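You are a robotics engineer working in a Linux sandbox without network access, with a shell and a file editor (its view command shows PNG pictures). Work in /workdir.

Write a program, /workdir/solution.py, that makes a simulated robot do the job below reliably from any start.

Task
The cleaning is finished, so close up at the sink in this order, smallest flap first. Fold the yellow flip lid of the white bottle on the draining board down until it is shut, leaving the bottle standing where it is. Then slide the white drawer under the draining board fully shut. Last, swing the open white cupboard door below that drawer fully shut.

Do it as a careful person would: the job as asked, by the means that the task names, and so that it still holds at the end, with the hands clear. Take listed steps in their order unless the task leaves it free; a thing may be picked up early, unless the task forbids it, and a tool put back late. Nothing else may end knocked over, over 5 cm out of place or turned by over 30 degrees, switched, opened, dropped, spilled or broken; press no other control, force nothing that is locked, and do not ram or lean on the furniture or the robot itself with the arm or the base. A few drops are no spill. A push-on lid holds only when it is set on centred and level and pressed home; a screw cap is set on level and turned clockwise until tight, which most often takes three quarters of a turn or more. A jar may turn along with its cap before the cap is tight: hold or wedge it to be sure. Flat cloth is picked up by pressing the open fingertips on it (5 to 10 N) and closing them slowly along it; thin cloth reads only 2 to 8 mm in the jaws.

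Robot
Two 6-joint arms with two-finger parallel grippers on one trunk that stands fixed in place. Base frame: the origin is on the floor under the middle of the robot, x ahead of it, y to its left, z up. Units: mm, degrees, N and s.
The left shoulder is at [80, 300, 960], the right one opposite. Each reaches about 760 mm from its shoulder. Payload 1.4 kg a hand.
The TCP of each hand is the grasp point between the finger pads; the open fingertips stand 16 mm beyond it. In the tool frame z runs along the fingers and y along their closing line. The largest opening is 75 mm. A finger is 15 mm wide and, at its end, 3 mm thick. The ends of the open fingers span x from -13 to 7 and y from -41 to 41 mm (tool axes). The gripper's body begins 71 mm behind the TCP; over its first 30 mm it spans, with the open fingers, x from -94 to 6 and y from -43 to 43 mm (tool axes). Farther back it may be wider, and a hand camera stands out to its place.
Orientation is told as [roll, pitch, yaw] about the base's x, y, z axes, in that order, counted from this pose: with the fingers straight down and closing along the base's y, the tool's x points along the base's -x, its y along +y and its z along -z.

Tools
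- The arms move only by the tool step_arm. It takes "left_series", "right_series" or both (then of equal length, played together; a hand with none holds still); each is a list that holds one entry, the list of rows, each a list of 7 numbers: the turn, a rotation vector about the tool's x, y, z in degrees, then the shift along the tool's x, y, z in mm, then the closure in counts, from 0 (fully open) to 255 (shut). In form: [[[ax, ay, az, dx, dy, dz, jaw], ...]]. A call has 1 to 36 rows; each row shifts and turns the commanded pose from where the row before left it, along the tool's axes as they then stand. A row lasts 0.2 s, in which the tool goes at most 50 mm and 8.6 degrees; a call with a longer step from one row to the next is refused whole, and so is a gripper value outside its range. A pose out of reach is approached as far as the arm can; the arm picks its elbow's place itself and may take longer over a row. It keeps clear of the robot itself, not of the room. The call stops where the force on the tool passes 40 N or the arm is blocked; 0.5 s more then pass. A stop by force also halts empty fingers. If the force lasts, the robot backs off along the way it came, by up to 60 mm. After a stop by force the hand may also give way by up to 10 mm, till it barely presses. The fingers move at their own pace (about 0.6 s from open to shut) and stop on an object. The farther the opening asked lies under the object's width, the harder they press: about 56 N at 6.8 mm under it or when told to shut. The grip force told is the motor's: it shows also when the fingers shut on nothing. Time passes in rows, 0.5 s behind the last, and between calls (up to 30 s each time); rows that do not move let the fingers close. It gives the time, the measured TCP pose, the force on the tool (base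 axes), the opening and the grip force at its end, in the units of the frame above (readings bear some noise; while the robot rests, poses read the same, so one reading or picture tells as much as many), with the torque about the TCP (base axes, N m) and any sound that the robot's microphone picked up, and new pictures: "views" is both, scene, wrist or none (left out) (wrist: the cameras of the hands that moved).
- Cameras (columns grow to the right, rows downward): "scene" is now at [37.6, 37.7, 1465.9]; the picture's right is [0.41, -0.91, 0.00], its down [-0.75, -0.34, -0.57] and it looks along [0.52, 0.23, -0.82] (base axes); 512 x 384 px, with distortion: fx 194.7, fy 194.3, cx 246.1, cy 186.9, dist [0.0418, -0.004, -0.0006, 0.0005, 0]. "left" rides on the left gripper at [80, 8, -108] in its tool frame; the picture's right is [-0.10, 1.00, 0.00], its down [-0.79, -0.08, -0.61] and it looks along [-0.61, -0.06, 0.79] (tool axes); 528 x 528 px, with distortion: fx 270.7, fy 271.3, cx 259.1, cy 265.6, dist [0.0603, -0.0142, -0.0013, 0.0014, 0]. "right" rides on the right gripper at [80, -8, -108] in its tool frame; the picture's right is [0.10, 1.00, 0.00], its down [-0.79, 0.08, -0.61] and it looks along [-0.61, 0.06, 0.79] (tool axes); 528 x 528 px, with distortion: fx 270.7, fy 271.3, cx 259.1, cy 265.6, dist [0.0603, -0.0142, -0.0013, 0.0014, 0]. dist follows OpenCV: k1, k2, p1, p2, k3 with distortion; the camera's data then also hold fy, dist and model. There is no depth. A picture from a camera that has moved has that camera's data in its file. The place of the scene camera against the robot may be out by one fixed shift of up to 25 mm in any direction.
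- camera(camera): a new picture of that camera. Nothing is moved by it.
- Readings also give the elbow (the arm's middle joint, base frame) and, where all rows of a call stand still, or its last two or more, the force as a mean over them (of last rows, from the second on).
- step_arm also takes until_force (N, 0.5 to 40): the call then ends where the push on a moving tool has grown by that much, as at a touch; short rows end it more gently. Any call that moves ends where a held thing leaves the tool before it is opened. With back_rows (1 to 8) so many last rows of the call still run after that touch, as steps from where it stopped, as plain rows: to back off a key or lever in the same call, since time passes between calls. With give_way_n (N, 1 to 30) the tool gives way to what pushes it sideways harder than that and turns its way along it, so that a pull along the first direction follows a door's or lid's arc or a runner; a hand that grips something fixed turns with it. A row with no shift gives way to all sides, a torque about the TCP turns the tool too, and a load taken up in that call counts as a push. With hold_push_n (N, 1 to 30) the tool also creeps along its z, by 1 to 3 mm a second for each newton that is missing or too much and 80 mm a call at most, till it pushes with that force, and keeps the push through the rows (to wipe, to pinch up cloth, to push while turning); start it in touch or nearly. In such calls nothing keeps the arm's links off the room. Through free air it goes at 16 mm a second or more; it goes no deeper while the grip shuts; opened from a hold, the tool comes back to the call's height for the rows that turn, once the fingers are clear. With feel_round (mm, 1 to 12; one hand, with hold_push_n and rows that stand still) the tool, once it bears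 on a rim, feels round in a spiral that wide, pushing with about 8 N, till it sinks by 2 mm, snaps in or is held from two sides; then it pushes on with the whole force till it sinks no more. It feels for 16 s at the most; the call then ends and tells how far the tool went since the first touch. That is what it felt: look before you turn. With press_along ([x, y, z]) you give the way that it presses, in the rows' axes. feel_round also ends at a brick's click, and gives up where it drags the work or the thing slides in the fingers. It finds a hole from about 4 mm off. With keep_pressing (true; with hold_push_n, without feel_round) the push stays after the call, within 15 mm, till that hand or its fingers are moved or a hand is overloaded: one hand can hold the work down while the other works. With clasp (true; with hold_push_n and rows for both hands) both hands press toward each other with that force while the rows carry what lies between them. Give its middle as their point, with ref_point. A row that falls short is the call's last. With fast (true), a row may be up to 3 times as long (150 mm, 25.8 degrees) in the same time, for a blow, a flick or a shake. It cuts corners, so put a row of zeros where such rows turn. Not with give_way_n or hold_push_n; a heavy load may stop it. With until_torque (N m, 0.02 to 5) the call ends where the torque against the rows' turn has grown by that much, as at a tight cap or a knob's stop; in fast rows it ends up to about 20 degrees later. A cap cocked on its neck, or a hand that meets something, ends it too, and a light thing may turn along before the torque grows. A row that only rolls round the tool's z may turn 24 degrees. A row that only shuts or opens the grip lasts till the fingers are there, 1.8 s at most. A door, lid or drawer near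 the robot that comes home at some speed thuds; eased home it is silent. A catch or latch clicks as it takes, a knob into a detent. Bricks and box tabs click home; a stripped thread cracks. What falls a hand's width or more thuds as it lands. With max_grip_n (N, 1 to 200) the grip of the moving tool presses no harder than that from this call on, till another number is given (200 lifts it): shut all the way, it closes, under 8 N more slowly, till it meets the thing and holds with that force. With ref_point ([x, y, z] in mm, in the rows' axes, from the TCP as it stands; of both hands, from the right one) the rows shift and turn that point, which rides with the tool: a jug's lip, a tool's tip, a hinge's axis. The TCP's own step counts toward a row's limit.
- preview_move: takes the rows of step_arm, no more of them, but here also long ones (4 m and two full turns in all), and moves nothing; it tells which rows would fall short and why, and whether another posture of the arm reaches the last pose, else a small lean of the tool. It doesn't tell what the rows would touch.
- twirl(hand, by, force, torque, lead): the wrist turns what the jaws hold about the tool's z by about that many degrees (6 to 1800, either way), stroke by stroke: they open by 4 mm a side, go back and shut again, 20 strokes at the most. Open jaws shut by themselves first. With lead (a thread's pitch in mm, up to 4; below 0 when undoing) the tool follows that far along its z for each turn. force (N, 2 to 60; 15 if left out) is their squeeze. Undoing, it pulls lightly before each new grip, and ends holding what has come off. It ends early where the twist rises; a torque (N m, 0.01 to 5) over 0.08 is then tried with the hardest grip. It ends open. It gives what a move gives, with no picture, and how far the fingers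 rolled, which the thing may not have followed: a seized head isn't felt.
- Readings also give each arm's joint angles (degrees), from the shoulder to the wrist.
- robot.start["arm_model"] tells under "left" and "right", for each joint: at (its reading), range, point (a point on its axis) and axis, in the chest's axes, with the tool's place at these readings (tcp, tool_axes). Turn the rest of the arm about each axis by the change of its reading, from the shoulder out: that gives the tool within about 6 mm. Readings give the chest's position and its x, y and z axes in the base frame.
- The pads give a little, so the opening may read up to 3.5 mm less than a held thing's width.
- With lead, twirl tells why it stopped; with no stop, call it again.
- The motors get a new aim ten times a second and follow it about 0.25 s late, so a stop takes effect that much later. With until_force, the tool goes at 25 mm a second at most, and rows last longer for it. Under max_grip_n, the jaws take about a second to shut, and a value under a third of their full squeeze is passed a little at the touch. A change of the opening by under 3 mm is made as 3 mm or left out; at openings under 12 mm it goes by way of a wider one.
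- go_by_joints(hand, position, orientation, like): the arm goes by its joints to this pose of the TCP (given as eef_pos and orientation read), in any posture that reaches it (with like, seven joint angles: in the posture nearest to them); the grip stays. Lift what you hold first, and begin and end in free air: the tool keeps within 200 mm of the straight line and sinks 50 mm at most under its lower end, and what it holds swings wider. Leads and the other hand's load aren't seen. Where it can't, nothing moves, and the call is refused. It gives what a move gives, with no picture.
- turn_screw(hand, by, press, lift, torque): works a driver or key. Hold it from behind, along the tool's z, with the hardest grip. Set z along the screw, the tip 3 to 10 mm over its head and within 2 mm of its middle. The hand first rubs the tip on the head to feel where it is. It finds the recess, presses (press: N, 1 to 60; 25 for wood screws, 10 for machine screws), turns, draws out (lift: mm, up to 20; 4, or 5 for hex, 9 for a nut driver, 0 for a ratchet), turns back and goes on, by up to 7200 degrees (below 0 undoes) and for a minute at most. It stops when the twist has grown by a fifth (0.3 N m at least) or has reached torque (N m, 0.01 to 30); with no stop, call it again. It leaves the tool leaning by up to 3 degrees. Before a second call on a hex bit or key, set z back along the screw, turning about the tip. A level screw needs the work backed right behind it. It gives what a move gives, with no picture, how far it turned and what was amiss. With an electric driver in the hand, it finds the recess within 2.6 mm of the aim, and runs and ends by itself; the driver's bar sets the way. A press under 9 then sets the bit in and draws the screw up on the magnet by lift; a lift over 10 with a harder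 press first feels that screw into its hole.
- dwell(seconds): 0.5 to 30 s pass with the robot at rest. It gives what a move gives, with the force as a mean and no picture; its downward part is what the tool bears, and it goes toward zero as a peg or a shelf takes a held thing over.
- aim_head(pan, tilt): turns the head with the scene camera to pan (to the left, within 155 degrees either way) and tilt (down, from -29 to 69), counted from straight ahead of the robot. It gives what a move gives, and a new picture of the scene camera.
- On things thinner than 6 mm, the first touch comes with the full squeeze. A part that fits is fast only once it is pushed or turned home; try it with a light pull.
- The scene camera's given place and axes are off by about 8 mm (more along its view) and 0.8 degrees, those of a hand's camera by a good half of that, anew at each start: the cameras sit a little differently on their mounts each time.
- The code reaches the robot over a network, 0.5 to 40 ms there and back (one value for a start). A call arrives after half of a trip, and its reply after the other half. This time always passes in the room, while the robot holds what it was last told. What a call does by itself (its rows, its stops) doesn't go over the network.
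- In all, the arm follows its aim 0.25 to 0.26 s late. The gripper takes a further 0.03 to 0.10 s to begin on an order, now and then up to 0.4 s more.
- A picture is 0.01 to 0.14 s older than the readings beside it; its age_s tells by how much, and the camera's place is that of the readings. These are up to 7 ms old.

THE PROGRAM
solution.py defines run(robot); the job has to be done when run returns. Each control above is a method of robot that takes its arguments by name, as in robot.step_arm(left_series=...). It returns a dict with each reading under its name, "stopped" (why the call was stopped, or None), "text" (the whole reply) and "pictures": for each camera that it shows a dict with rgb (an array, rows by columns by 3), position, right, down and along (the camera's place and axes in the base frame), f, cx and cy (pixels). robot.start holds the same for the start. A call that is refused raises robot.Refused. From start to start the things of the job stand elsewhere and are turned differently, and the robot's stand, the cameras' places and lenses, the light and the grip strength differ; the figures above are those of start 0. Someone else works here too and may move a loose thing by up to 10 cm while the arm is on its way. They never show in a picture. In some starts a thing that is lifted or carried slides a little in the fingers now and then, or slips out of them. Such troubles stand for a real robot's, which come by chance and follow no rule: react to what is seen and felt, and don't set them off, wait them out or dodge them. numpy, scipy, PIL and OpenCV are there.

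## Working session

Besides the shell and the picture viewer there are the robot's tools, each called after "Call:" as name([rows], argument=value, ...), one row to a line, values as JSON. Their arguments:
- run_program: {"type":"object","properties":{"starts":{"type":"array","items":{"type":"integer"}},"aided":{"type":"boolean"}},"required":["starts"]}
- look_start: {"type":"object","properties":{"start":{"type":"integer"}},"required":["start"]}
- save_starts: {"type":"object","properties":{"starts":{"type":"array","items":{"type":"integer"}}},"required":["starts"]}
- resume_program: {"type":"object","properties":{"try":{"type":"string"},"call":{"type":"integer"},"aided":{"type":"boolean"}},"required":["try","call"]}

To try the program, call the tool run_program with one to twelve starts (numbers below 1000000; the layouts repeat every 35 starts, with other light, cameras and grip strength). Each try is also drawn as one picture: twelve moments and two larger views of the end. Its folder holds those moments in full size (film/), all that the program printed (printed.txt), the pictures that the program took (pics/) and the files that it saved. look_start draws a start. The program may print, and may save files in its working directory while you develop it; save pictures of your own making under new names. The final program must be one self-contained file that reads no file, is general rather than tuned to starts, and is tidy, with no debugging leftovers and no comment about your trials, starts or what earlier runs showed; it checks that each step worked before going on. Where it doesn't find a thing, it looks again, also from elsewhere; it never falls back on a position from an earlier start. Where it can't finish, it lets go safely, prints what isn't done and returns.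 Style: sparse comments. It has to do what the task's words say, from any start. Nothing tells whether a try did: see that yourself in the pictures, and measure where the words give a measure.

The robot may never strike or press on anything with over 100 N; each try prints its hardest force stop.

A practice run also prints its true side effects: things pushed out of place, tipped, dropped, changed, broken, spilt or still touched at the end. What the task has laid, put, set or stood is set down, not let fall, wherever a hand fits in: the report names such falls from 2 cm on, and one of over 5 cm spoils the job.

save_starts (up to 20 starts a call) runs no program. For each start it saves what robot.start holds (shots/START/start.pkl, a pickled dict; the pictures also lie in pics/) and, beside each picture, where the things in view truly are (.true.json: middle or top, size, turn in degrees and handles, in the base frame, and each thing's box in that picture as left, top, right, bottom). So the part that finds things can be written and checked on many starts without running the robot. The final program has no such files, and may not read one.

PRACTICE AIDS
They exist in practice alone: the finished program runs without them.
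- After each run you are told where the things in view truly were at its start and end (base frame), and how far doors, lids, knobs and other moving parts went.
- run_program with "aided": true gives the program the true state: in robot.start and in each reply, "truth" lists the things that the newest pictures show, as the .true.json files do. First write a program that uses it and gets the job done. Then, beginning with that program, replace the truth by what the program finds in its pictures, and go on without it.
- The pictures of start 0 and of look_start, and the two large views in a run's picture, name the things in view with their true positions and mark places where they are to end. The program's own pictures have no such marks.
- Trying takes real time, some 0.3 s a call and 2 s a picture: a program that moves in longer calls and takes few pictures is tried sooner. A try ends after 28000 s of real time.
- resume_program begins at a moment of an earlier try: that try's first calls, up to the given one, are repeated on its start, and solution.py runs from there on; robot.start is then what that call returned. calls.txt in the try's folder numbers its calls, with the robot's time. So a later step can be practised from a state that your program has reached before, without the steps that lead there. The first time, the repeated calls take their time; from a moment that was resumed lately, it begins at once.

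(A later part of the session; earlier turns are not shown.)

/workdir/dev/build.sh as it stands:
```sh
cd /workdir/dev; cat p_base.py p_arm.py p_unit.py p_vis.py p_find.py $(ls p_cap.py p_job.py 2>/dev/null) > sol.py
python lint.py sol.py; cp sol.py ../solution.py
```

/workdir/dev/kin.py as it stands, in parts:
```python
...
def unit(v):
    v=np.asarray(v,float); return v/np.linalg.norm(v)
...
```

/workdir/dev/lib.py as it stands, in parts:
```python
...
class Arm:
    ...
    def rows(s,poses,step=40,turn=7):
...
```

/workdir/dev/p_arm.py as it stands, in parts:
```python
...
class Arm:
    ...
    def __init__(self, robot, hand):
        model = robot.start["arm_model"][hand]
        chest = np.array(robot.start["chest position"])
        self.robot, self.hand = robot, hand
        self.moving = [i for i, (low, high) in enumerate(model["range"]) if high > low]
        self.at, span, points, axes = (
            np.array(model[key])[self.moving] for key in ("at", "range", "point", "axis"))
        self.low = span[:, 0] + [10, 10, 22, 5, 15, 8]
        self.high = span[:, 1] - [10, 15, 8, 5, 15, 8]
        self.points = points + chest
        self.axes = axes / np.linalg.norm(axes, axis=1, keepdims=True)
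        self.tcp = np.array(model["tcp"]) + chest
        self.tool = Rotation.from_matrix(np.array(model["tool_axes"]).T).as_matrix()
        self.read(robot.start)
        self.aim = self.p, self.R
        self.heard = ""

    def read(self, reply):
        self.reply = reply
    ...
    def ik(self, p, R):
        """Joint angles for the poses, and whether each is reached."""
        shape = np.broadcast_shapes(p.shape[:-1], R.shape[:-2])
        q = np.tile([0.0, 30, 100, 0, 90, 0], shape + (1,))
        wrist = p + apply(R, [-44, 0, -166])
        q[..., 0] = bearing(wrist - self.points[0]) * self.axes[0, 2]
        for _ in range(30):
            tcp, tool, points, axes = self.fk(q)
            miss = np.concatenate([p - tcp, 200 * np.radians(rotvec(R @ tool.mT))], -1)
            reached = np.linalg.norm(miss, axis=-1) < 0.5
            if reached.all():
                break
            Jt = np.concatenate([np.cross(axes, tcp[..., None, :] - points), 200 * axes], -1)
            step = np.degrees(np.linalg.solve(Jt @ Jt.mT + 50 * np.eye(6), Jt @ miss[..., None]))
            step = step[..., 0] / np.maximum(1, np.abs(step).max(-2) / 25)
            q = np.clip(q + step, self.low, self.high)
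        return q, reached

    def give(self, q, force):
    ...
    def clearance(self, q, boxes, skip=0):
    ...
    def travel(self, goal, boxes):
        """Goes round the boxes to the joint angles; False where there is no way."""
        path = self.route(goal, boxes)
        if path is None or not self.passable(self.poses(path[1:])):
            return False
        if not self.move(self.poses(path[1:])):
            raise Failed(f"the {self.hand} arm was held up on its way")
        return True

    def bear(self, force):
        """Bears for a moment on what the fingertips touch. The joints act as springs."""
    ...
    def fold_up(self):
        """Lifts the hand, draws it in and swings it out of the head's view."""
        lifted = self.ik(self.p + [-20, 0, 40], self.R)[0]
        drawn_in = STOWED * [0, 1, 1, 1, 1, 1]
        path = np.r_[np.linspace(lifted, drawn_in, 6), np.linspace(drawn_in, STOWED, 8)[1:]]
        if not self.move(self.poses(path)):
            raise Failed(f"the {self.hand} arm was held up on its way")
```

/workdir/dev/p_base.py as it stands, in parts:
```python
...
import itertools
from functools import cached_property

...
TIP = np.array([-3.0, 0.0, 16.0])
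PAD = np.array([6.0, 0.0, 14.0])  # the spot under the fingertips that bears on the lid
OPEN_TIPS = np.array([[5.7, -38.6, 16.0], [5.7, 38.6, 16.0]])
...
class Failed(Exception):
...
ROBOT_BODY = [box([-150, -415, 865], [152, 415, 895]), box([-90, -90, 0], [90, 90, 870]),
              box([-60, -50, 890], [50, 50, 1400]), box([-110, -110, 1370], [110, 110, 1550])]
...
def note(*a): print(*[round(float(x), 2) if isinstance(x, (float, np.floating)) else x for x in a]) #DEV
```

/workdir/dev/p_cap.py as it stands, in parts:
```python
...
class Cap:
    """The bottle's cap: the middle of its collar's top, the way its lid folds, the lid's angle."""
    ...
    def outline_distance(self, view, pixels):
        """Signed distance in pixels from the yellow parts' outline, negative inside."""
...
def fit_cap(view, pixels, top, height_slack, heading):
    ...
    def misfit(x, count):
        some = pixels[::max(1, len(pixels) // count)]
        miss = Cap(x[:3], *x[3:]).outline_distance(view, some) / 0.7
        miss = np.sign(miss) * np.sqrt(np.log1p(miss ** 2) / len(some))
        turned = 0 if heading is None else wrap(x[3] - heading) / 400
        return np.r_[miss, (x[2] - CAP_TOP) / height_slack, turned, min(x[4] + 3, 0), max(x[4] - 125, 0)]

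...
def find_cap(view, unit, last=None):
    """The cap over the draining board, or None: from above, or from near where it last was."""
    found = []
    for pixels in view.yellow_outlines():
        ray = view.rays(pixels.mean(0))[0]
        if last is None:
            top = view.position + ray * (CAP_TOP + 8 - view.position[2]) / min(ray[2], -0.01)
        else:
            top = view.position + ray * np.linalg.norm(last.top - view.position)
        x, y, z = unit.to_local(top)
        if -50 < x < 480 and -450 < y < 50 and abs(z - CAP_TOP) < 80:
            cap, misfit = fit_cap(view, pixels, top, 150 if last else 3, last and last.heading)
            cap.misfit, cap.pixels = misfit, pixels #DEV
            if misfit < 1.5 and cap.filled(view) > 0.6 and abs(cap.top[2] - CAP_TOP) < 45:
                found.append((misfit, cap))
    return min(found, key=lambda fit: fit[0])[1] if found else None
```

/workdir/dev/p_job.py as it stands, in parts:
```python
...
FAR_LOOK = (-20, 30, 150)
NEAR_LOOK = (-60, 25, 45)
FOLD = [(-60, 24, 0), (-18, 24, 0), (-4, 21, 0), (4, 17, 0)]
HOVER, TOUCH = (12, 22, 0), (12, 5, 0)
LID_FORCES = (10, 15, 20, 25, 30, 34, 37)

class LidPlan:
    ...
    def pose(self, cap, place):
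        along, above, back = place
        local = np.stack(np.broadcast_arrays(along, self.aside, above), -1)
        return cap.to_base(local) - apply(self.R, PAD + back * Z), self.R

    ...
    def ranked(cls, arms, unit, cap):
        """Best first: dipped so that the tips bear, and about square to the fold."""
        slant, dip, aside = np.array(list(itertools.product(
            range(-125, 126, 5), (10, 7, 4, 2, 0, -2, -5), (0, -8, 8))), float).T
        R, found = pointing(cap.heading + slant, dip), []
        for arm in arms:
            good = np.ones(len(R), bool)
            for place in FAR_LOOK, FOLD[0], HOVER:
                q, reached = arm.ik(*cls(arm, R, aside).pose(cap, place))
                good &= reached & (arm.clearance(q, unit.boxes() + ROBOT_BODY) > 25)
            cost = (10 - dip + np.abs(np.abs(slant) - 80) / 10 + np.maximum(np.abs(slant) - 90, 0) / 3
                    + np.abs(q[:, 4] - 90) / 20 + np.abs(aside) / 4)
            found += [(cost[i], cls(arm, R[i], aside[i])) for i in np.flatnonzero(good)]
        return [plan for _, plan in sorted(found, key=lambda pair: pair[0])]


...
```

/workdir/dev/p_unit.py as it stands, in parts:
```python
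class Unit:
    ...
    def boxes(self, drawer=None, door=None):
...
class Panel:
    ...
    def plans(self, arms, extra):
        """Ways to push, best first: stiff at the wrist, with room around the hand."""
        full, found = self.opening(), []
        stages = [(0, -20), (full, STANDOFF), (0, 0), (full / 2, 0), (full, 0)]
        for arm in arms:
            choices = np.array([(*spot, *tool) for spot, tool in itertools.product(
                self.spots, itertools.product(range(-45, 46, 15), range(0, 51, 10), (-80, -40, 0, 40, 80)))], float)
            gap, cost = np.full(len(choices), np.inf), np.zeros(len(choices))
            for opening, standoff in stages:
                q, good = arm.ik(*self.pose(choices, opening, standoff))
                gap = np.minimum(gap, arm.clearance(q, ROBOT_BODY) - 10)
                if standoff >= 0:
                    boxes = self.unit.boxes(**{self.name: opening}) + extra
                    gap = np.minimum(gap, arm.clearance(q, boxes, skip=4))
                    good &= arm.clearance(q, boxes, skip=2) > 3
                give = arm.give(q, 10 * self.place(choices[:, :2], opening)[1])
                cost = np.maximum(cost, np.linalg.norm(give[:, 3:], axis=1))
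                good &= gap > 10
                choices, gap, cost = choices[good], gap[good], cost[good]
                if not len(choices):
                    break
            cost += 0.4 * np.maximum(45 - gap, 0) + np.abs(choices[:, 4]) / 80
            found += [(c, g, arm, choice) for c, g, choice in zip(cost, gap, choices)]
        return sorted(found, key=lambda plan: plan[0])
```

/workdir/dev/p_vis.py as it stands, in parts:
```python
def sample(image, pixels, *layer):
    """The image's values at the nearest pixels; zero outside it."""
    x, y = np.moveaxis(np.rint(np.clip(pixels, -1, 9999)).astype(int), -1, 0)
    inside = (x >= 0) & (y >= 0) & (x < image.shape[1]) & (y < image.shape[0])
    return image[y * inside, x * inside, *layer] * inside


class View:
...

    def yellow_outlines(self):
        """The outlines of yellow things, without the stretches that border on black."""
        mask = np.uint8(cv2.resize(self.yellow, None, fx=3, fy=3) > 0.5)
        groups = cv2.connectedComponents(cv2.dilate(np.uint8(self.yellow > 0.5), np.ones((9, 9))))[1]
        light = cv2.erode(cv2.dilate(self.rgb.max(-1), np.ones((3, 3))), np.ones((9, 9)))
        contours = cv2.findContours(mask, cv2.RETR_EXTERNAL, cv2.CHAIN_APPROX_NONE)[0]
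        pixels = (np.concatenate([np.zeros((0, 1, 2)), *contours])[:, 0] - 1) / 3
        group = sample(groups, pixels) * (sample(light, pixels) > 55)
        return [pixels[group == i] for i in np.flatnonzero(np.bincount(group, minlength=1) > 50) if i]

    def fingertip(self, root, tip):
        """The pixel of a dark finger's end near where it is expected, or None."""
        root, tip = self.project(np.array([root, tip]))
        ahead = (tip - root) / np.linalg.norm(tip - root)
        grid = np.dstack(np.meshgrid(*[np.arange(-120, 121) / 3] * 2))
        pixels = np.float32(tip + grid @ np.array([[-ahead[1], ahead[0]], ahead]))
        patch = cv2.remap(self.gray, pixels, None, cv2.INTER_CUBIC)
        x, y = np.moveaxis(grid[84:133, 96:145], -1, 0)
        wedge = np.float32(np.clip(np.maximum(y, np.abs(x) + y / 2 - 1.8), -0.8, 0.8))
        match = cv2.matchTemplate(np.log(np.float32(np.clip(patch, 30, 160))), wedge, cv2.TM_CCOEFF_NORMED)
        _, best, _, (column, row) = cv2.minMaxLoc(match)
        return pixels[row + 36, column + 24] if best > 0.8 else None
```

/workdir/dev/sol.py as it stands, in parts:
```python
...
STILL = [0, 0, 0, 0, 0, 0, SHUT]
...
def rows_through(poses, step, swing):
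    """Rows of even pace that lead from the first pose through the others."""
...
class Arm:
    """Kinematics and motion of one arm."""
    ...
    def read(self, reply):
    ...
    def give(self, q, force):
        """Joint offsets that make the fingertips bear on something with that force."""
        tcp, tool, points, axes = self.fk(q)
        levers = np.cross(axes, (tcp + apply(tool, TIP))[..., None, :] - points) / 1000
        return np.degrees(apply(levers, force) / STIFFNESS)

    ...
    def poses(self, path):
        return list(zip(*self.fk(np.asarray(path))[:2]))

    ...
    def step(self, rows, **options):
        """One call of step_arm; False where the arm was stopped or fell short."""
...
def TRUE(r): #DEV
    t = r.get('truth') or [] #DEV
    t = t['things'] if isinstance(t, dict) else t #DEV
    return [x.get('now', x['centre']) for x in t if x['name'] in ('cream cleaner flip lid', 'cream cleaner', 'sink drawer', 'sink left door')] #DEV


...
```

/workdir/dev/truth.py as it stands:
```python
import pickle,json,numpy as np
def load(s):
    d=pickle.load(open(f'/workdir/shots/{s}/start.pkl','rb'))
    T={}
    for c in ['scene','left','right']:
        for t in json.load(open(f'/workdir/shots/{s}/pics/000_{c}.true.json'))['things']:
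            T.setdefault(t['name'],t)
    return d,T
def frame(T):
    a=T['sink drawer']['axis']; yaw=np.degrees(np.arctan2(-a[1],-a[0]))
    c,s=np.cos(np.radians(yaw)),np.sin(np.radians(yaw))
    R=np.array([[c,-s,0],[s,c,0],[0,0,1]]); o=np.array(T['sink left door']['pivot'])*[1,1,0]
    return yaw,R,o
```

View /workdir/v/a.png

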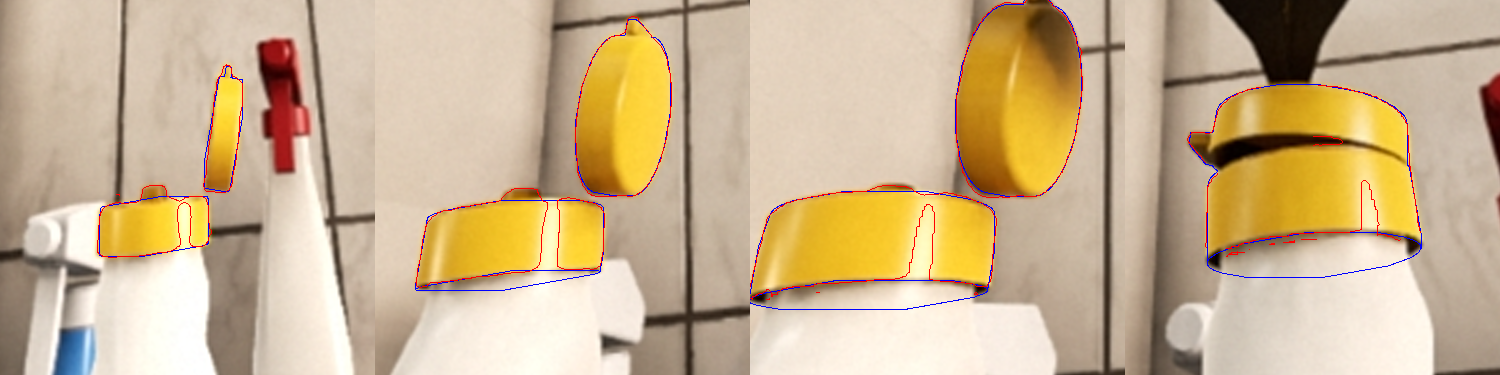

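```bash
cd /workdir/dev; python - <<'E'
s=open('p_vis.py').read()
a=s.index('    def yellow_outlines'); b=s.index('    def fingertip')
s=s[:a]+'''    def yellow_outlines(self):
        """The outlines of yellow things, across glints and seams, but not where black borders."""
        mask = np.uint8(cv2.resize(self.yellow, None, fx=3, fy=3) > 0.5)
        light = cv2.erode(cv2.dilate(self.rgb.max(-1), np.ones((3, 3))), np.ones((9, 9)))
        count, groups = cv2.connectedComponents(cv2.dilate(mask, np.ones((25, 25))))
        areas, outlines = np.bincount(groups[mask > 0], minlength=count), []
        for group in np.flatnonzero(areas > 300):
            size = min(int(np.sqrt(areas[group]) / 14), 16) * 2 + 1
            disc = cv2.getStructuringElement(cv2.MORPH_ELLIPSE, (size, size))
            patch = cv2.morphologyEx(mask * (groups == group), cv2.MORPH_CLOSE, disc)
            contours = cv2.findContours(patch, cv2.RETR_EXTERNAL, cv2.CHAIN_APPROX_NONE)[0]
            pixels = (np.concatenate(contours)[:, 0] - 1) / 3
            outlines.append(pixels[sample(light, pixels) > 55])
        return [pixels for pixels in outlines if len(pixels) > 50]

'''+s[b:]
open('p_vis.py','w').write(s)
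s=open('p_cap.py').read()
s=s.replace("miss = Cap(x[:3], *x[3:]).outline_distance(view, some) / 0.7","miss = (Cap(x[:3], *x[3:]).outline_distance(view, some) + 0.25) / 0.7").replace("misfit < 1.5","misfit < 1.8")
open('p_cap.py','w').write(s)
E
sh build.sh; python tdbg.py $(ls ../runs/013_start8/pics/*left.png | tail -4) ../runs/009_start8/pics/027_left.png ../runs/009_start12/pics/{007,020,029}_left.png ../runs/004_start26/pics/{002,012,022}_left.png ../runs/009_start24/pics/018_right.png
```

```text
s/013_start8/pics/011_left.png 1 [ 9.6  1.5 -0.1] hd 89.5 ang 100.2 mis 0.63 fill 0.93
s/013_start8/pics/015_left.png 1 [ 4.1  3.7 -0.4] hd 89.5 ang 100.1 mis 0.51 fill 0.98
s/013_start8/pics/021_left.png 1 [ 3.6  3.9 -0.5] hd 89.4 ang 99.7 mis 0.59 fill 0.98
s/013_start8/pics/023_left.png 1 [ 2.3  2.7 -0.7] hd 93.4 ang 8.2 mis 0.56 fill 0.83
s/009_start8/pics/027_left.png 1 [ 1.2  0.7 -1.7] hd 90.4 ang 6.7 mis 0.51 fill 0.92
/009_start12/pics/007_left.png 1 [ 5.8  1.4 -0.5] hd 89.5 ang 100.6 mis 0.62 fill 1.00
/009_start12/pics/020_left.png 1 [ 1.9  6.  -0.5] hd 93.3 ang 5.2 mis 0.53 fill 0.92
/009_start12/pics/029_left.png 1 [3.7 2.5 1. ] hd 88.4 ang 0.3 mis 0.18 fill 1.00
/004_start26/pics/002_left.png 1 [ 3.5  1.  -2. ] hd 91.4 ang 99.2 mis 0.31 fill 0.97
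/004_start26/pics/012_left.png 1 [ 2.3  5.6 -2.1] hd 94.5 ang 32.2 mis 0.83 fill 0.77
/004_start26/pics/022_left.png 1 [ 0.8  3.5 -2. ] hd 97.0 ang 4.1 mis 0.39 fill 0.89
009_start24/pics/018_right.png 3 [ 8.2 11.5 -0.3] hd 89.4 ang 99.4 mis 0.60 fill 0.91
```

View /workdir/v/a.png

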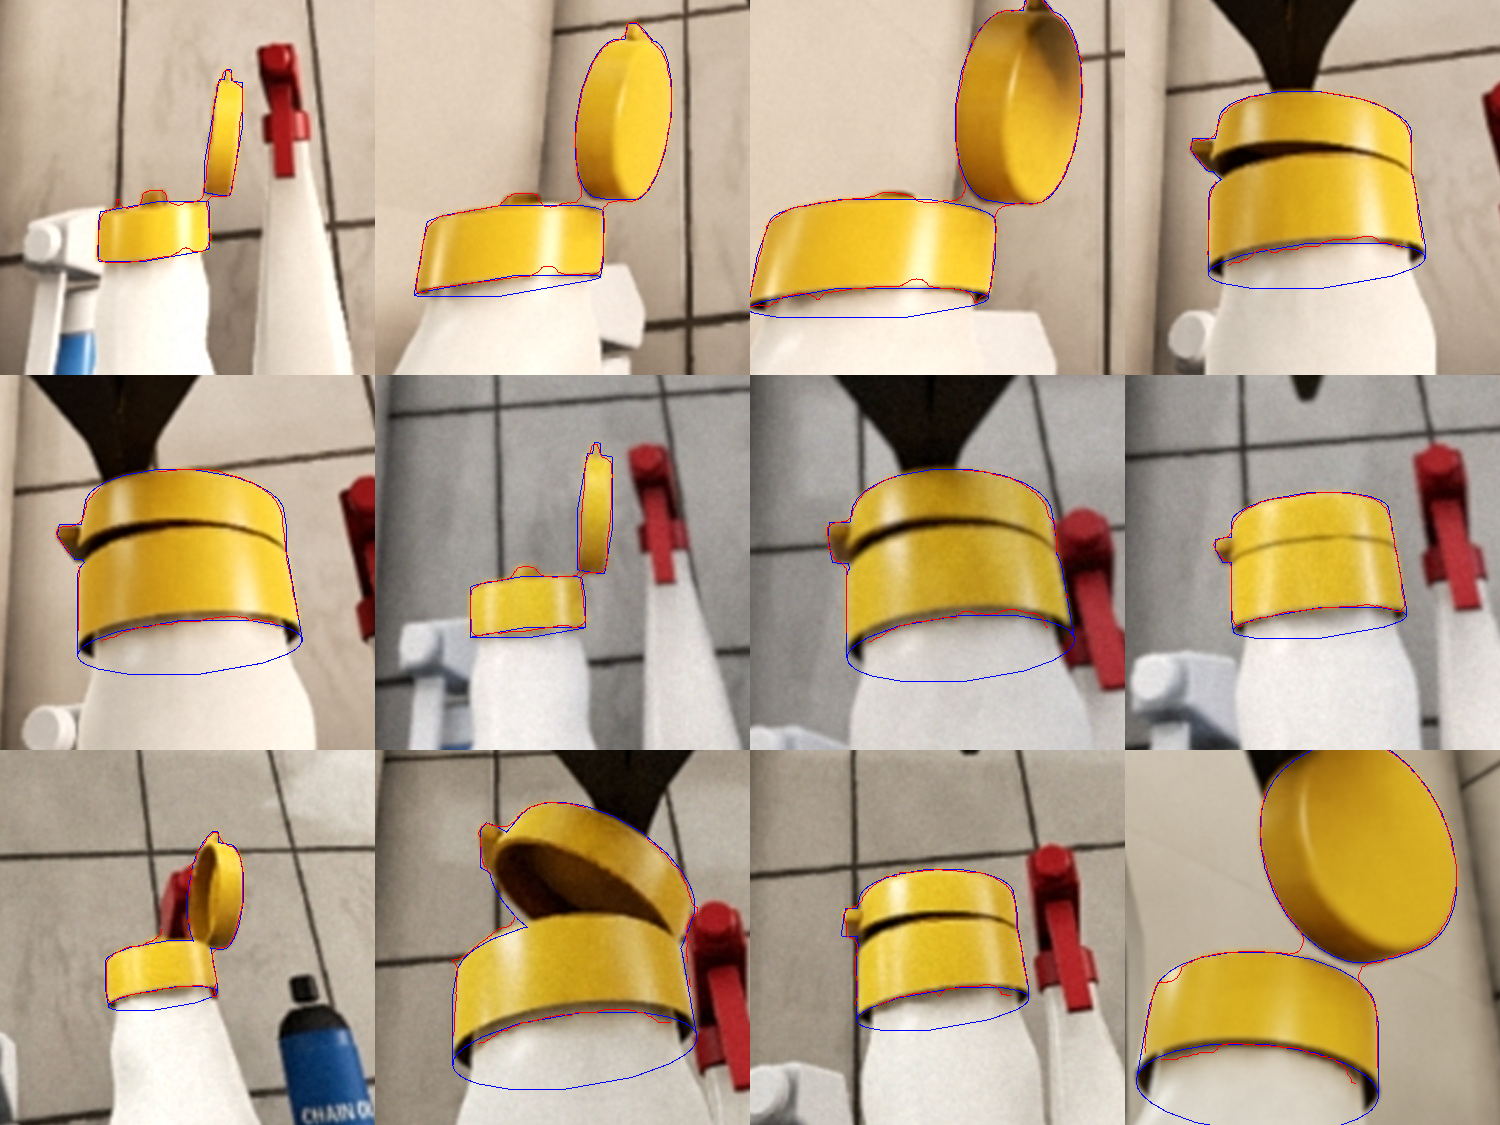

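```bash
cd /workdir/dev; sed -i 's/cap.filled(view) > 0.6/cap.filled(view) > 0.5/' p_cap.py; sh build.sh
```

```text
(no output)
```

Call:
run_program(starts=[8,24], aided=true)

```text
start 8: the program ran to its end; ended at 120 s after 71 calls; force stops 0; side effects: none; picture: runs/014_start8/film.png
truly, at the start (base frame, mm): cream cleaner flip lid middle [481.0, 513.0, 1085.0], turned to 100.0 degrees (shut 0.0, open 150.0); sink drawer middle [472.0, 419.0, 734.0], slid to 60.0 (shut 0.0, open 334.0); sink left door middle [351.0, 311.0, 390.0], turned to 20.0 degrees (shut 0.0, open 95.0); sink plug middle [327.0, 444.0, 719.0], turned -135.0 degrees; dish brush middle [589.0, 394.0, 724.0], turned -135.0 degrees; bike cleaner middle [640.0, 606.0, 1001.0], turned -55.0 degrees; glass cleaner middle [538.0, 681.0, 961.0], turned -55.0 degrees; bike cleaner trigger middle [615.0, 589.0, 1096.0], turned to -0.0 degrees (shut 0.0, open 22.0); chain oil middle [753.0, 534.0, 970.0], turned -55.0 degrees
truly, at the end (base frame, mm): cream cleaner flip lid middle [461.0, 533.0, 1069.0], turned to -0.0 degrees (shut 0.0, open 150.0); sink drawer middle [514.0, 461.0, 734.0], slid to 0.0 (shut 0.0, open 334.0); sink left door middle [407.0, 353.0, 390.0], turned to 0.0 degrees (shut 0.0, open 95.0); cream cleaner middle [462.0, 532.0, 962.0], turned -135.0 degrees; glass cleaner trigger middle [513.0, 663.0, 1016.0], turned to -0.0 degrees (shut 0.0, open 22.0); descaler spray trigger middle [62.0, 891.0, 1062.0], turned to -0.0 degrees (shut 0.0, open 22.0); dresser right drawer middle [167.0, 816.0, 750.0], slid to 0.0 (shut 0.0, open 322.0); descaler spray middle [87.0, 908.0, 1000.0], turned -55.0 degrees; glass cleaner middle [538.0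, 681.0, 961.0], turned -55.0 degrees
truly, parts that move: cream cleaner flip lid turns from 0 (shut) to 150 (open) degrees: 100 at the start, -0 to 100 on the way, -0 at the end; sink drawer slides from 0 (shut) to 334 (open) mm: 60 at the start, -0 to 60 on the way, 0 at the end; sink left door turns from 0 (shut) to 95 (open) degrees: 20 at the start, 0 to 20 on the way, 0 at the end; bike cleaner trigger turns from 0 (shut) to 22 (open) degrees: -0 at the start, -0 to -0 on the way, -0 at the end; dresser right drawer slides from 0 (shut) to 322 (open) mm: 0 at the start, 0 to 0 on the way, 0 at the end; descaler spray trigger turns from 0 (shut) to 22 (open) degrees: -0 at the start, -0 to -0 on the way, -0 at the end; glass cleaner trigger turns from 0 (shut) to 22 (open) degrees: -0 at the start, -0 to -0 on the way, -0 at the end; chain oil button slides from 0 (shut) to 4 (open) mm: -0 at the start, -0 to -0 on the way, -0 at the end
5] tilt [ 0.6 -1.2 -1.3] [5.2, 60.0, 20.0, [462.0, 532.0, 962.0]]
press 20 
 look [ 464.8  531.9 1058.2] hd 89.92 ang 6.37 mis 0.57 pad [12.2 -1.  15.7] tilt [ 0.5 -1.2 -1.4] [5.2, 60.0, 20.0, [462.0, 532.0, 962.0]]
   step 22 stopped in row 15 (left hand): the arm was blocked (hand on something outside); the commanded pose is now the measured one []
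press 25 click
 look [ 465.7  530.6 1057.7] hd 89.08 ang 1.76 mis 0.49 pad [13.2 -3.8 12.7] tilt [ 0.3 -1.3 -1.4] [-0.0, 60.0, 20.0, [462.0, 532.0, 962.0]]
 look [ 466.3  533.6 1060.4] hd 85.0 ang -0.21 mis 0.45 pad [-19.5 125.   42. ] tilt [ 0.3 -1.1 -1.6] [-0.0, 60.0, 20.0, [462.0, 532.0, 962.0]]
unit [265.3 474.9] 45.31 0.66 drawer 61.5 0.71 door 20.5 0.57
 cap [ 468.5  514.9 1064. ] -122.04 -1.83 0.13
head shift [-2.1 18.8 -0. ] [263.2 493.7  -0. ]
push drawer left [-335.  760.  -15.   20.   80.] 45.26
   8 [ -48.3 -325.1  755.9] [-4.7  1.7  3.3]  [-0.0, 39.4, 20.0, [462.0, 532.0, 962.0]]
   1 [ -41.2 -325.3  755.2] [-3.9  0.9  3.7]  [-0.0, 32.4, 20.0, [462.0, 532.0, 962.0]]
   -6 [ -33.6 -325.2  754.3] [-3.8  1.2  3.3]  [-0.0, 24.8, 20.0, [462.0, 532.0, 962.0]]
   -13 [ -23.6 -323.2  753.3] [-2.   1.   4.1] thud [-0.0, 0.2, 20.0, [462.0, 532.0, 962.0]]
   -20 [ -15.7 -321.6  752.1] [-1.6  0.6  2.3] thud [-0.0, 0.2, 20.0, [462.0, 532.0, 962.0]]
   -27 [  -9.2 -321.8  750.4] [-2.8  2.   3.5] thud [-0.0, 0.1, 20.0, [462.0, 532.0, 962.0]]
   -34 [  -8.4 -321.7  750. ] [-7.7  3.6  6.1] thud [-0.0, -0.0, 20.0, [462.0, 532.0, 962.0]]
   -41 [  -7.9 -322.2  748.6] [-11.7   2.8   6.5] thud [-0.0, -0.0, 20.0, [462.0, 532.0, 962.0]]
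unit [262.4 493.2] 45.32 0.69 drawer -1.5 0.66 door 20.5 0.57
push door left [-290.  630.   15.   20.   40.] 29.67
   8 [ -53.8 -276.6  625.5] [-0.5 -0.4  1.8]  [-0.0, 0.0, 9.2, [462.0, 532.0, 962.0]]
   1 [ -46.9 -277.   624.6] [-0.6 -0.9  2. ]  [-0.0, 0.0, 7.8, [462.0, 532.0, 962.0]]
   -6 [ -39.9 -277.3  624.1] [-1.1 -0.8  0.5]  [-0.0, 0.0, 6.4, [462.0, 532.0, 962.0]]
   -13 [ -33.  -276.4  623.6] [-1.3 -0.1  1. ]  [-0.0, 0.0, 5.1, [462.0, 532.0, 962.0]]
   -20 [ -25.2 -276.2  623.8] [-1.6 -0.8  1. ] click [-0.0, 0.0, 0.0, [462.0, 532.0, 962.0]]
   -27 [ -18.7 -276.9  624.3] [-0.6 -0.8  1.5] click [-0.0, 0.0, 0.0, [462.0, 532.0, 962.0]]
   -34 [ -10.1 -277.8  625.1] [-0.9 -1.3  0.8] click [-0.0, 0.0, 0.0, [462.0, 532.0, 962.0]]
   -41 [  -7.9 -277.3  624.6] [-3.8 -0.8  3. ] click [-0.0, 0.0, -0.0, [462.0, 532.0, 962.0]]
unit [261.7 493.7] 45.3 0.7 drawer -3.0 0.67 door 1.75 0.53
DONE

start 24: the program ran to its end; ended at 8 s after 3 calls; force stops 0; side effects: none; picture: runs/014_start24/film.png
truly, at the start (base frame, mm): cream cleaner flip lid middle [776.0, -171.0, 1085.0], turned to 100.0 degrees (shut 0.0, open 150.0); sink drawer middle [737.0, -154.0, 734.0], slid to 60.0 (shut 0.0, open 334.0); sink left door middle [629.0, -33.0, 390.0], turned to 20.0 degrees (shut 0.0, open 95.0); dish brush middle [712.0, -270.0, 724.0], turned 135.0 degrees; sink middle door middle [385.0, -375.0, 467.0], turned to 0.0 degrees (shut 0.0, open 95.0); cream cleaner middle [795.0, -152.0, 962.0], turned 135.0 degrees
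truly, at the end (base frame, mm): cream cleaner flip lid middle [776.0, -171.0, 1085.0], turned to 100.0 degrees (shut 0.0, open 150.0); sink drawer middle [737.0, -154.0, 734.0], slid to 60.0 (shut 0.0, open 334.0); sink left door middle [629.0, -33.0, 390.0], turned to 20.0 degrees (shut 0.0, open 95.0); tap spout middle [465.0, -784.0, 1055.0], turned to 0.0 degrees (shut -65.0, open 15.0)
truly, parts that move: cream cleaner flip lid turns from 0 (shut) to 150 (open) degrees: 100 at the start, 100 to 100 on the way, 100 at the end; sink drawer slides from 0 (shut) to 334 (open) mm: 60 at the start, 60 to 60 on the way, 60 at the end; sink left door turns from 0 (shut) to 95 (open) degrees: 20 at the start, 20 to 20 on the way, 20 at the end; sink middle door turns from 0 (shut) to 95 (open) degrees: 0 at the start, 0 to 0 on the way, 0 at the end; tap spout turns from -65 (shut) to 15 (open) degrees: 0 at the start, 0 to 0 on the way, 0 at the end
unit [832.2  57.7] -45.27 0.59 drawer 60.0 0.66 door 20.25 0.59
 cap [ 814.2 -153.4 1064. ] 84.77 101.0 0.16
FAILED the bottle is out of reach
```

```bash
cd /workdir; head -c 2600 runs/014_start8/printed.txt; sed -n 20,42p runs/014_start8/calls.txt | tr '\n' ';'; cat > solution.py <<'E'
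import sys
sys.path.insert(0,'/workdir/dev')
from sol import *
import truth
def run(robot):
    d,T=truth.load(8)
    robot.start['arm_model']=d['arm_model']
    arm=Arm(robot,'left'); print(arm.p,arm.q)
    for F,pace,hold in ((25,4,3),(30,6,2),(36,7,2),(36,4,0)):
        ramp=[arm.aim,*arm.poses(arm.q+np.linspace(0,1,9)[1:,None]*arm.give(arm.q,-F*Z))]
        down=rows_through(ramp,6*pace,pace); rows=down+[STILL]*hold+rows_through(ramp[::-1],45,7)
        t=arm.reply['t']; arm.step(rows[:36]); print(F,len(down),len(rows),arm.reply['t']-t,arm.p,arm.force,arm.heard,TRUE(arm.reply))
        if F==25: print(arm.reply['text'])
        rpy=arm.reply['left_orientation']; p=arm.p.copy()
        try:
            t=arm.reply['t']; r=robot.go_by_joints(hand='left',position=p.tolist(),orientation=rpy,like=arm.reply['left_joint angles']); arm.aim=arm.p,arm.R; arm.read(r); print('gbj',r['t']-t,arm.p-p,r['stopped'])
            if F==25: print(r['text'][:300])
        except robot.Refused as e: print('refused',e)
    print(robot.preview_move(left_series=[[[0,0,0,0,0,-10,255]]])['text'])
E
```

```text
unit [263.8 475. ] 45.32 0.67 drawer 60.0 0.69 door 20.5 0.55
 cap [ 468.5  512.6 1064. ] 72.63 91.67 0.13
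plan left slant -80.0 dip 10.0 0.0
calib True [ 1.6 -4.4 -1.7]
 look [ 467.2  533.8 1059.1] hd 88.63 ang 100.73 mis 0.67 pad [-19.  166.4  60.4] tilt [ 0.3 -1.5 -1.3] [100.0, 60.0, 20.0, [462.0, 532.0, 962.0]]
plan left slant -80.0 dip 10.0 0.0
 look [ 464.6  534.6 1059.7] hd 89.44 ang 100.23 mis 0.55 pad [-71.4  44.7  30.8] tilt [ 0.6 -1.1 -1.5] [100.0, 60.0, 20.0, [462.0, 532.0, 962.0]]
 look [ 464.7  533.8 1059.8] hd 89.08 ang 99.74 mis 0.61 pad [-59.2  -1.5  22.6] tilt [ 0.5 -1.  -1.4] [100.0, 60.0, 20.0, [462.0, 532.0, 962.0]]
 look [ 464.7  532.6 1059.4] hd 93.55 ang 5.6 mis 0.52 pad [ 2.6 -2.9 15.3] tilt [ 0.6 -1.  -1.3] [5.3, 60.0, 20.0, [462.0, 532.0, 962.0]]
 look [ 465.2  531.8 1058.5] hd 90.03 ang 6.19 mis 0.57 pad [12.4 -0.4 15.5] tilt [ 0.6 -0.9 -1.2] [5.2, 60.0, 20.0, [462.0, 532.0, 962.0]]
press 10 
 look [ 465.1  531.8 1058.3] hd 88.64 ang 6.95 mis 0.59 pad [12.4 -0.5 15.6] tilt [ 0.6 -1.2 -1.3] [5.2, 60.0, 20.0, [462.0, 532.0, 962.0]]
press 15 
 look [ 465.   531.9 1058.3] hd 89.96 ang 6.52 mis 0.6 pad [12.2 -0.9 15.5] tilt [ 0.6 -1.2 -1.3] [5.2, 60.0, 20.0, [462.0, 532.0, 962.0]]
press 20 
 look [ 464.8  531.9 1058.2] hd 89.92 ang 6.37 mis 0.57 pad [12.2 -1.  15.7] tilt [ 0.5 -1.2 -1.4] [5.2, 60.0, 20.0, [462.0, 532.0, 962.0]]
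   step 22 stopped in row 15 (left hand): the arm was blocked (hand on something outside); the commanded pose is now the measured one []
press 25 click
 look [ 465.7  530.6 1057.7] hd 89.08 ang 1.76 mis 0.49 pad [13.2 -3.8 12.7] tilt [ 0.3 -1.3 -1.4] [-0.0, 60.0, 20.0, [462.0, 532.0, 962.0]]
 look [ 466.3  533.6 1060.4] hd 85.0 ang -0.21 mis 0.45 pad [-19.5 125.   42. ] tilt [ 0.3 -1.1 -1.6] [-0.0, 60.0, 20.0, [462.0, 532.0, 962.0]]
unit [265.3 474.9] 45.31 0.66 drawer 61.5 0.71 door 20.5 0.57
 cap [ 468.5  514.9 1064. ] -122.04 -1.83 0.13
head shift [-2.1 18.8 -0. ] [263.2 493.7  -0. ]
push drawer left [-335.  760.  -15.   20.   80.] 45.26
   8 [ -48.3 -325.1  755.9] [-4.7  1.7  3.3]  [-0.0, 39.4, 20.0, [462.0, 532.0, 962.0]]
   1 [ -41.2 -325.3  755.2] [-3.9  0.9  3.7]  [-0.0, 32.4, 20.0, [462.0, 532.0, 962.0]]
   -6 [ -33.6 -325.2  754.3] [-3.8  1.2  3.3]  [-0.0, 24.8, 20.0, [462.0, 532.0, 962.0]]
   -13 [ -23.6 -323.2  753.3] [-2.   1.   4.1] thud [-0.0, 0.2, 20.0, [462.0, 532.0, 962.0]]
   -20 [ -15.7 -321.6  752.1] [-1.6  0.6  2.3] thud [-0.0, 0.2, 20.0, [462.0, 532.0, 962.0]]
   -27 [  -9.2 -321.8  750.4] [-2.8  2.   3.5] thud [-0.0, 0.1, 20.0, [462.0, 532.0, 962.0]]
   -34 [  -8.4 -321.7  750. ] [-7.20 30.1 s step_arm;21 30.8 s step_arm;22 31.5 s step_arm;23 32.8 s step_arm;24 33.5 s step_arm;25 34.1 s preview_move;26 36.8 s step_arm;27 37.5 s step_arm;28 38.1 s preview_move;29 41.8 s step_arm;30 42.5 s step_arm;31 43.1 s preview_move;32 47.4 s step_arm;33 48.1 s step_arm;34 48.8 s preview_move;35 52.1 s step_arm;36 52.8 s step_arm;37 55.5 s step_arm;38 56.2 s step_arm;39 56.7 s preview_move;40 59.2 s step_arm;41 60.2 s aim_head;42 63.3 s preview_move;
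```

Call:
resume_program(try="014_start8", call=33, aided=true)

```text
start 8: the program ran to its end; ended at 63 s after 9 calls; force stops 0; side effects: none; picture: runs/015_start8/film.png
truly, at the start (base frame, mm): cream cleaner flip lid middle [481.0, 513.0, 1085.0], turned to 100.0 degrees (shut 0.0, open 150.0); sink drawer middle [472.0, 419.0, 734.0], slid to 60.0 (shut 0.0, open 334.0); sink left door middle [351.0, 311.0, 390.0], turned to 20.0 degrees (shut 0.0, open 95.0); sink plug middle [327.0, 444.0, 719.0], turned -135.0 degrees; dish brush middle [589.0, 394.0, 724.0], turned -135.0 degrees; bike cleaner middle [640.0, 606.0, 1001.0], turned -55.0 degrees; glass cleaner middle [538.0, 681.0, 961.0], turned -55.0 degrees; bike cleaner trigger middle [615.0, 589.0, 1096.0], turned to -0.0 degrees (shut 0.0, open 22.0); chain oil middle [753.0, 534.0, 970.0], turned -55.0 degrees
truly, at the end (base frame, mm): cream cleaner flip lid middle [462.0, 531.0, 1070.0], turned to -0.0 degrees (shut 0.0, open 150.0); sink drawer middle [472.0, 419.0, 734.0], slid to 60.0 (shut 0.0, open 334.0); sink left door middle [351.0, 311.0, 390.0], turned to 20.0 degrees (shut 0.0, open 95.0); cream cleaner middle [462.0, 532.0, 962.0], turned -135.0 degrees; glass cleaner trigger middle [513.0, 663.0, 1016.0], turned to -0.0 degrees (shut 0.0, open 22.0); bike cleaner trigger middle [615.0, 589.0, 1096.0], turned to -0.0 degrees (shut 0.0, open 22.0); glass cleaner middle [538.0, 681.0, 961.0], turned -55.0 degrees; bike cleaner middle [640.0, 606.0, 1001.0], turned -55.0 degrees; chain oil button middle [753.0, 534.0, 1095.0], slid to -0.0 (shut 0.0, open 4.0); chain oil middle [753.0, 534.0, 970.0], turned -55.0 degrees; steel pot lid middle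 [407.0, 866.0, 911.0], turned -135.0 degrees; dish brush middle [589.0, 394.0, 724.0], turned -135.0 degrees
truly, parts that move: cream cleaner flip lid turns from 0 (shut) to 150 (open) degrees: 100 at the start, -0 to 100 on the way, -0 at the end; sink drawer slides from 0 (shut) to 334 (open) mm: 60 at the start, 60 to 60 on the way, 60 at the end; sink left door turns from 0 (shut) to 95 (open) degrees: 20 at the start, 20 to 20 on the way, 20 at the end; bike cleaner trigger turns from 0 (shut) to 22 (open) degrees: -0 at the start, -0 to -0 on the way, -0 at the end; dresser right drawer slides from 0 (shut) to 322 (open) mm: 0 at the start, 0 to 0 on the way, 0 at the end; descaler spray trigger turns from 0 (shut) to 22 (open) degrees: -0 at the start, -0 to -0 on the way, -0 at the end; chain oil button slides from 0 (shut) to 4 (open) mm: -0 at the start, -0 to -0 on the way, -0 at the end; glass cleaner trigger turns from 0 (shut) to 22 (open) degrees: -0 at the start, -0 to -0 on the way, -0 at the end
 530.7 1082. ] [-19.5  -5.7 123.4 -17.9 123.6   6.8]
   step 22 stopped in row 15 (left hand): the arm was blocked (hand on something outside); the commanded pose is now the measured one []
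25 12 22 3.3999999999999986 [ 451.5  533.  1081.4] [-1.9 -1.4 -0.7] click [-0.0, 60.0, 20.0, [462.0, 532.0, 962.0]]
t: 51.5
left_eef_pos: [451.5, 533.0, 1081.4]
left_orientation: [-18.2, -82.9, 72.2]
left_contact_force: [-1.9, -1.4, -0.7]
left_torque: [0.01, -0.05, 0.04]
left_width: 0.0
left_gripper_force: 41.9
left_joint angles: [-19.5, -4.9, 0.0, 124.3, -21.2, 124.0, 6.8]
left_elbow: [58.0, 299.1, 1223.1]
right_eef_pos: [169.8, -488.1, 1000.8]
right_orientation: [-0.1, -24.6, -60.0]
right_contact_force: [0.0, -0.1, 0.3]
right_torque: [0.03, -0.01, -0.03]
right_width: 0.0
right_gripper_force: 45.4
right_joint angles: [-59.5, -25.0, 0.0, 120.1, 60.4, 90.3, 0.4]
right_elbow: [14.1, -221.0, 1199.0]
left joints allow a turn about the tool's z of: [120.0, -110.0]
chest position: [-0.1, -0.1, 960.0]
chest axes: [[1.0, 0.0, -0.0001], [0.0, 1.0, 0.0], [0.0001, 0.0, 1.0]]
head pan, tilt: [39.9, 52.1]
heard: click
stops so far: 1
stopped in row 15 (left hand): the arm was blocked (hand on something outside); the commanded pose is now the measured one
gbj 0.7999999999999972 [ 0.1 -0.1  1.6] None
t: 52.3
left_eef_pos: [451.6, 532.9, 1083.0]
left_orientation: [-17.9, -82.9, 71.9]
left_contact_force: [1.5, 0.3, 1.8]
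left_torque: [0.02, 0.04, 0.04]
left_width: 0.0
left_gripper_force: 41.4
left_joint angles: [-19.5, -5.0, 0.0, 124.0, -20.9, 124.1, 6.8]
left_elbow: [57.0, 299.1, 1222.9]
right_eef
   step 21 stopped in row 12 (left hand): the arm was blocked (hand on something outside); the commanded pose is now the measured one []
30 10 21 2.700000000000003 [ 454.5  534.1 1079.5] [-3.1 -0.1 -0.9] click [-0.0, 60.0, 20.0, [462.0, 532.0, 962.0]]
gbj 0.7999999999999972 [0.5 0.9 2. ] None
   step 22 stopped in row 10 (left hand): the arm was blocked (hand on something outside); the commanded pose is now the measured one []
36 10 22 2.4000000000000057 [ 454.9  534.5 1076.4] [-6.1 -1.2  0.9] click [-0.0, 60.0, 20.0, [462.0, 533.0, 962.0]]
gbj 0.7999999999999972 [2.4 1.7 1.8] None
   step 28 stopped in row 15 (left hand): the arm was blocked (hand on something outside); the commanded pose is now the measured one []
36 18 28 3.3999999999999986 [ 461.6  536.9 1078.6] [-3.6 -0.7  0.2] click [-0.0, 60.0, 20.0, [462.0, 529.0, 962.0]]
gbj 0.8000000000000043 [0.5 1.5 0.9] None
every row is in reach
```

```bash
cd /workdir; cat > solution.py <<'E'
import sys
sys.path.insert(0,'/workdir/dev')
from sol import *
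import truth
def run(robot):
    d,T=truth.load(8)
    robot.start['arm_model']=d['arm_model']
    arm=Arm(robot,'left'); print(arm.p,arm.q); p0=arm.p.copy(); rpy=arm.reply['left_orientation']; like=arm.reply['left_joint angles']; R0=arm.R
    def sync():
        arm.read(robot.go_by_joints(hand='left',position=(p0+[0,0,3]).tolist(),orientation=rpy,like=like)); arm.aim=p0+[0,0,3],R0
    for F,U,pace in ((34,23,4),(34,27,4),(52,None,8)):
        g=arm.give(arm.q,-F*Z); print('give',g)
        ramp=[arm.aim,*arm.poses(arm.q+np.linspace(0,1,9)[1:,None]*g)]
        rows=rows_through(ramp,6*pace,pace)
        t=arm.reply['t']; arm.step(rows[:36],**({'until_force':U} if U else {})); print(F,U,len(rows),arm.reply['t']-t,arm.p,arm.force,arm.heard,TRUE(arm.reply))
        sync()
E
```

```text
(no output)
```

Call:
resume_program(try="014_start8", call=33, aided=true)

```text
start 8: the program ran to its end; ended at 72 s after 6 calls; force stops 0; side effects: cream cleaner lid is still touched; picture: runs/016_start8/film.png
truly, at the start (base frame, mm): cream cleaner flip lid middle [481.0, 513.0, 1085.0], turned to 100.0 degrees (shut 0.0, open 150.0); sink drawer middle [472.0, 419.0, 734.0], slid to 60.0 (shut 0.0, open 334.0); sink left door middle [351.0, 311.0, 390.0], turned to 20.0 degrees (shut 0.0, open 95.0); sink plug middle [327.0, 444.0, 719.0], turned -135.0 degrees; dish brush middle [589.0, 394.0, 724.0], turned -135.0 degrees; bike cleaner middle [640.0, 606.0, 1001.0], turned -55.0 degrees; glass cleaner middle [538.0, 681.0, 961.0], turned -55.0 degrees; bike cleaner trigger middle [615.0, 589.0, 1096.0], turned to -0.0 degrees (shut 0.0, open 22.0); chain oil middle [753.0, 534.0, 970.0], turned -55.0 degrees
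truly, at the end (base frame, mm): cream cleaner flip lid middle [461.0, 533.0, 1069.0], turned to -0.0 degrees (shut 0.0, open 150.0); sink drawer middle [472.0, 419.0, 734.0], slid to 60.0 (shut 0.0, open 334.0); sink left door middle [351.0, 311.0, 390.0], turned to 20.0 degrees (shut 0.0, open 95.0); cream cleaner middle [462.0, 532.0, 962.0], turned -135.0 degrees; glass cleaner trigger middle [513.0, 663.0, 1016.0], turned to -0.0 degrees (shut 0.0, open 22.0); bike cleaner trigger middle [615.0, 589.0, 1096.0], turned to -0.0 degrees (shut 0.0, open 22.0); glass cleaner middle [538.0, 681.0, 961.0], turned -55.0 degrees; bike cleaner middle [640.0, 606.0, 1001.0], turned -55.0 degrees; chain oil button middle [753.0, 534.0, 1095.0], slid to -0.0 (shut 0.0, open 4.0); chain oil middle [753.0, 534.0, 970.0], turned -55.0 degrees; steel pot lid middle [407.0, 866.0, 911.0], turned -135.0 degrees; dish brush middle [589.0, 394.0, 724.0], turned -135.0 degrees
truly, parts that move: cream cleaner flip lid turns from 0 (shut) to 150 (open) degrees: 100 at the start, -0 to 100 on the way, -0 at the end; sink drawer slides from 0 (shut) to 334 (open) mm: 60 at the start, 60 to 60 on the way, 60 at the end; sink left door turns from 0 (shut) to 95 (open) degrees: 20 at the start, 20 to 20 on the way, 20 at the end; bike cleaner trigger turns from 0 (shut) to 22 (open) degrees: -0 at the start, -0 to -0 on the way, -0 at the end; glass cleaner trigger turns from 0 (shut) to 22 (open) degrees: -0 at the start, -0 to -0 on the way, -0 at the end; chain oil button slides from 0 (shut) to 4 (open) mm: -0 at the start, -0 to -0 on the way, -0 at the end
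[ 448.8  530.7 1082. ] [-19.5  -5.7 123.4 -17.9 123.6   6.8]
give [ 0.  10.6 11.3 42.5 -3.2 -0.2]
   step 17 stopped in row 12 (left hand): the force on the tool changed by as much as was asked; the commanded pose now lies on the row's line, as far along as the tool got []
34 23 17 9.299999999999997 [ 449.7  533.1 1078. ] [-0.4  0.1 -0.8] click [-0.0, 60.0, 20.0, [462.0, 532.0, 962.0]]
give [ 0.  10.7 11.3 42.5 -3.2 -0.2]
   step 17 stopped in row 14 (left hand): the arm was blocked (hand on something outside); the commanded pose is now the measured one []
34 27 17 10.499999999999993 [ 452.5  534.8 1077.7] [-2.1 -0.9  1.2] click [-0.0, 60.0, 20.0, [462.0, 533.0, 962.0]]
give [ 0.  16.3 17.2 64.7 -5.1 -0.2]
   step 13 stopped in row 10 (left hand): the arm was blocked (hand on something outside); the commanded pose is now the measured one []
52 None 13 2.299999999999997 [ 453.   533.7 1077.1] [-0.1 -0.8 -0.8] click [-0.0, 60.0, 20.0, [461.0, 532.0, 962.0]]
```

```bash
cd /workdir/dev; python - <<'E'
s=open('p_arm.py').read()
s=s.replace('''"""Joint angles for the poses, and whether each is reached."""''','''"""Joint angles for the poses, and by how much each falls short."""''')
s=s.replace('''            reached = np.linalg.norm(miss, axis=-1) < 0.5
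            if reached.all():
''','''            short = np.linalg.norm(miss, axis=-1)
            if (short < 0.3).all():
''').replace("        return q, reached\n","        return q, short\n")
s=s.replace('''            self.aim = self.p, self.R
            return False
        return True
''','''            self.anchor()
            return False
        return True

    def anchor(self):
        """Sets the commanded pose to the present one, as rows count from it."""
        self.aim = self.p, self.R
        position, orientation, like = (
            self.reply[f"{self.hand}_{key}"] for key in ("eef_pos", "orientation", "joint angles"))
        with suppress(self.robot.Refused):
            self.read(self.robot.go_by_joints(
                hand=self.hand, position=position, orientation=orientation, like=like))
            return #DEV
        note('anchor refused') #DEV
''')
s=s.replace('''        lifted = self.ik(''','''        self.anchor()
        lifted = self.ik(''')
s=s.replace('''            raise Failed(f"the {self.hand} arm was held up on its way")
        return True
''','''            raise Failed(f"the {self.hand} arm was held up on its way")
        note('   travel', self.hand, self.p - self.aim[0]) #DEV
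        return True
''')
open('p_arm.py','w').write(s)
s=open('p_base.py').read()
s=s.replace("from functools","from contextlib import suppress\nfrom functools").replace("PAD = np.array([6.0,","PAD = np.array([8.5,")
open('p_base.py','w').write(s)
s=open('p_unit.py').read()
s=s.replace('''                q, good = arm.ik(*self.pose(choices, opening, standoff))
''','''                q, short = arm.ik(*self.pose(choices, opening, standoff))
                good = short < 1
''')
open('p_unit.py','w').write(s)
s=open('p_job.py').read()
s=s.replace('''NEAR_LOOK = (-60, 25, 45)
FOLD = [(-60, 24, 0), (-18, 24, 0), (-4, 21, 0), (4, 17, 0)]
HOVER, TOUCH = (12, 22, 0), (12, 5, 0)
LID_FORCES = (10, 15, 20, 25, 30, 34, 37)''','''NEAR_LOOK = (-60, 22, 45)
FOLD = [(-60, 22, 0), (-18, 22, 0), (-4, 19, 0), (4, 16, 0)]
HOVER, TOUCH = (12, 20, 0), (12, 4, 0)
LID_FORCES = (8, 12, 16, 20, 24, 28, 33)''')
a=s.index("            good = np.ones(len(R), bool)"); b=s.index("        return [plan for _, plan")
s=s[:a]+'''            good, short = np.ones(len(R), bool), 0
            for place in FAR_LOOK, FOLD[0], HOVER:
                q, miss = arm.ik(*cls(arm, R, aside).pose(cap, place))
                good &= (miss < 25) & (arm.clearance(q, unit.boxes() + ROBOT_BODY) > 25)
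                short = np.maximum(short, miss)
            cost = (3 * short - dip + np.abs(aside) / 4 + np.abs(q[:, 4] - 90) / 20
                    + np.abs(np.abs(slant) - 80) / 10 + np.maximum(np.abs(slant) - 90, 0) / 3)
            found += [(cost[i], cls(arm, R[i], aside[i])) for i in np.flatnonzero(good)]
'''+s[b:]
open('p_job.py','w').write(s)
E
sh build.sh; cat > sumr.py <<'E'
import sys,glob,re
for d in sorted(glob.glob(f'/workdir/runs/{sys.argv[1]}_*'),key=lambda d:int(d.split('start')[-1])):
    L=open(d+'/printed.txt').read().splitlines(); print('==',d.split('/')[-1])
    for l in L:
        if re.search(sys.argv[2],l): print(re.sub(r'\s+',' ',l)[:int(sys.argv[3]) if len(sys.argv)>3 else 170])
E
```

```text
(no output)
```

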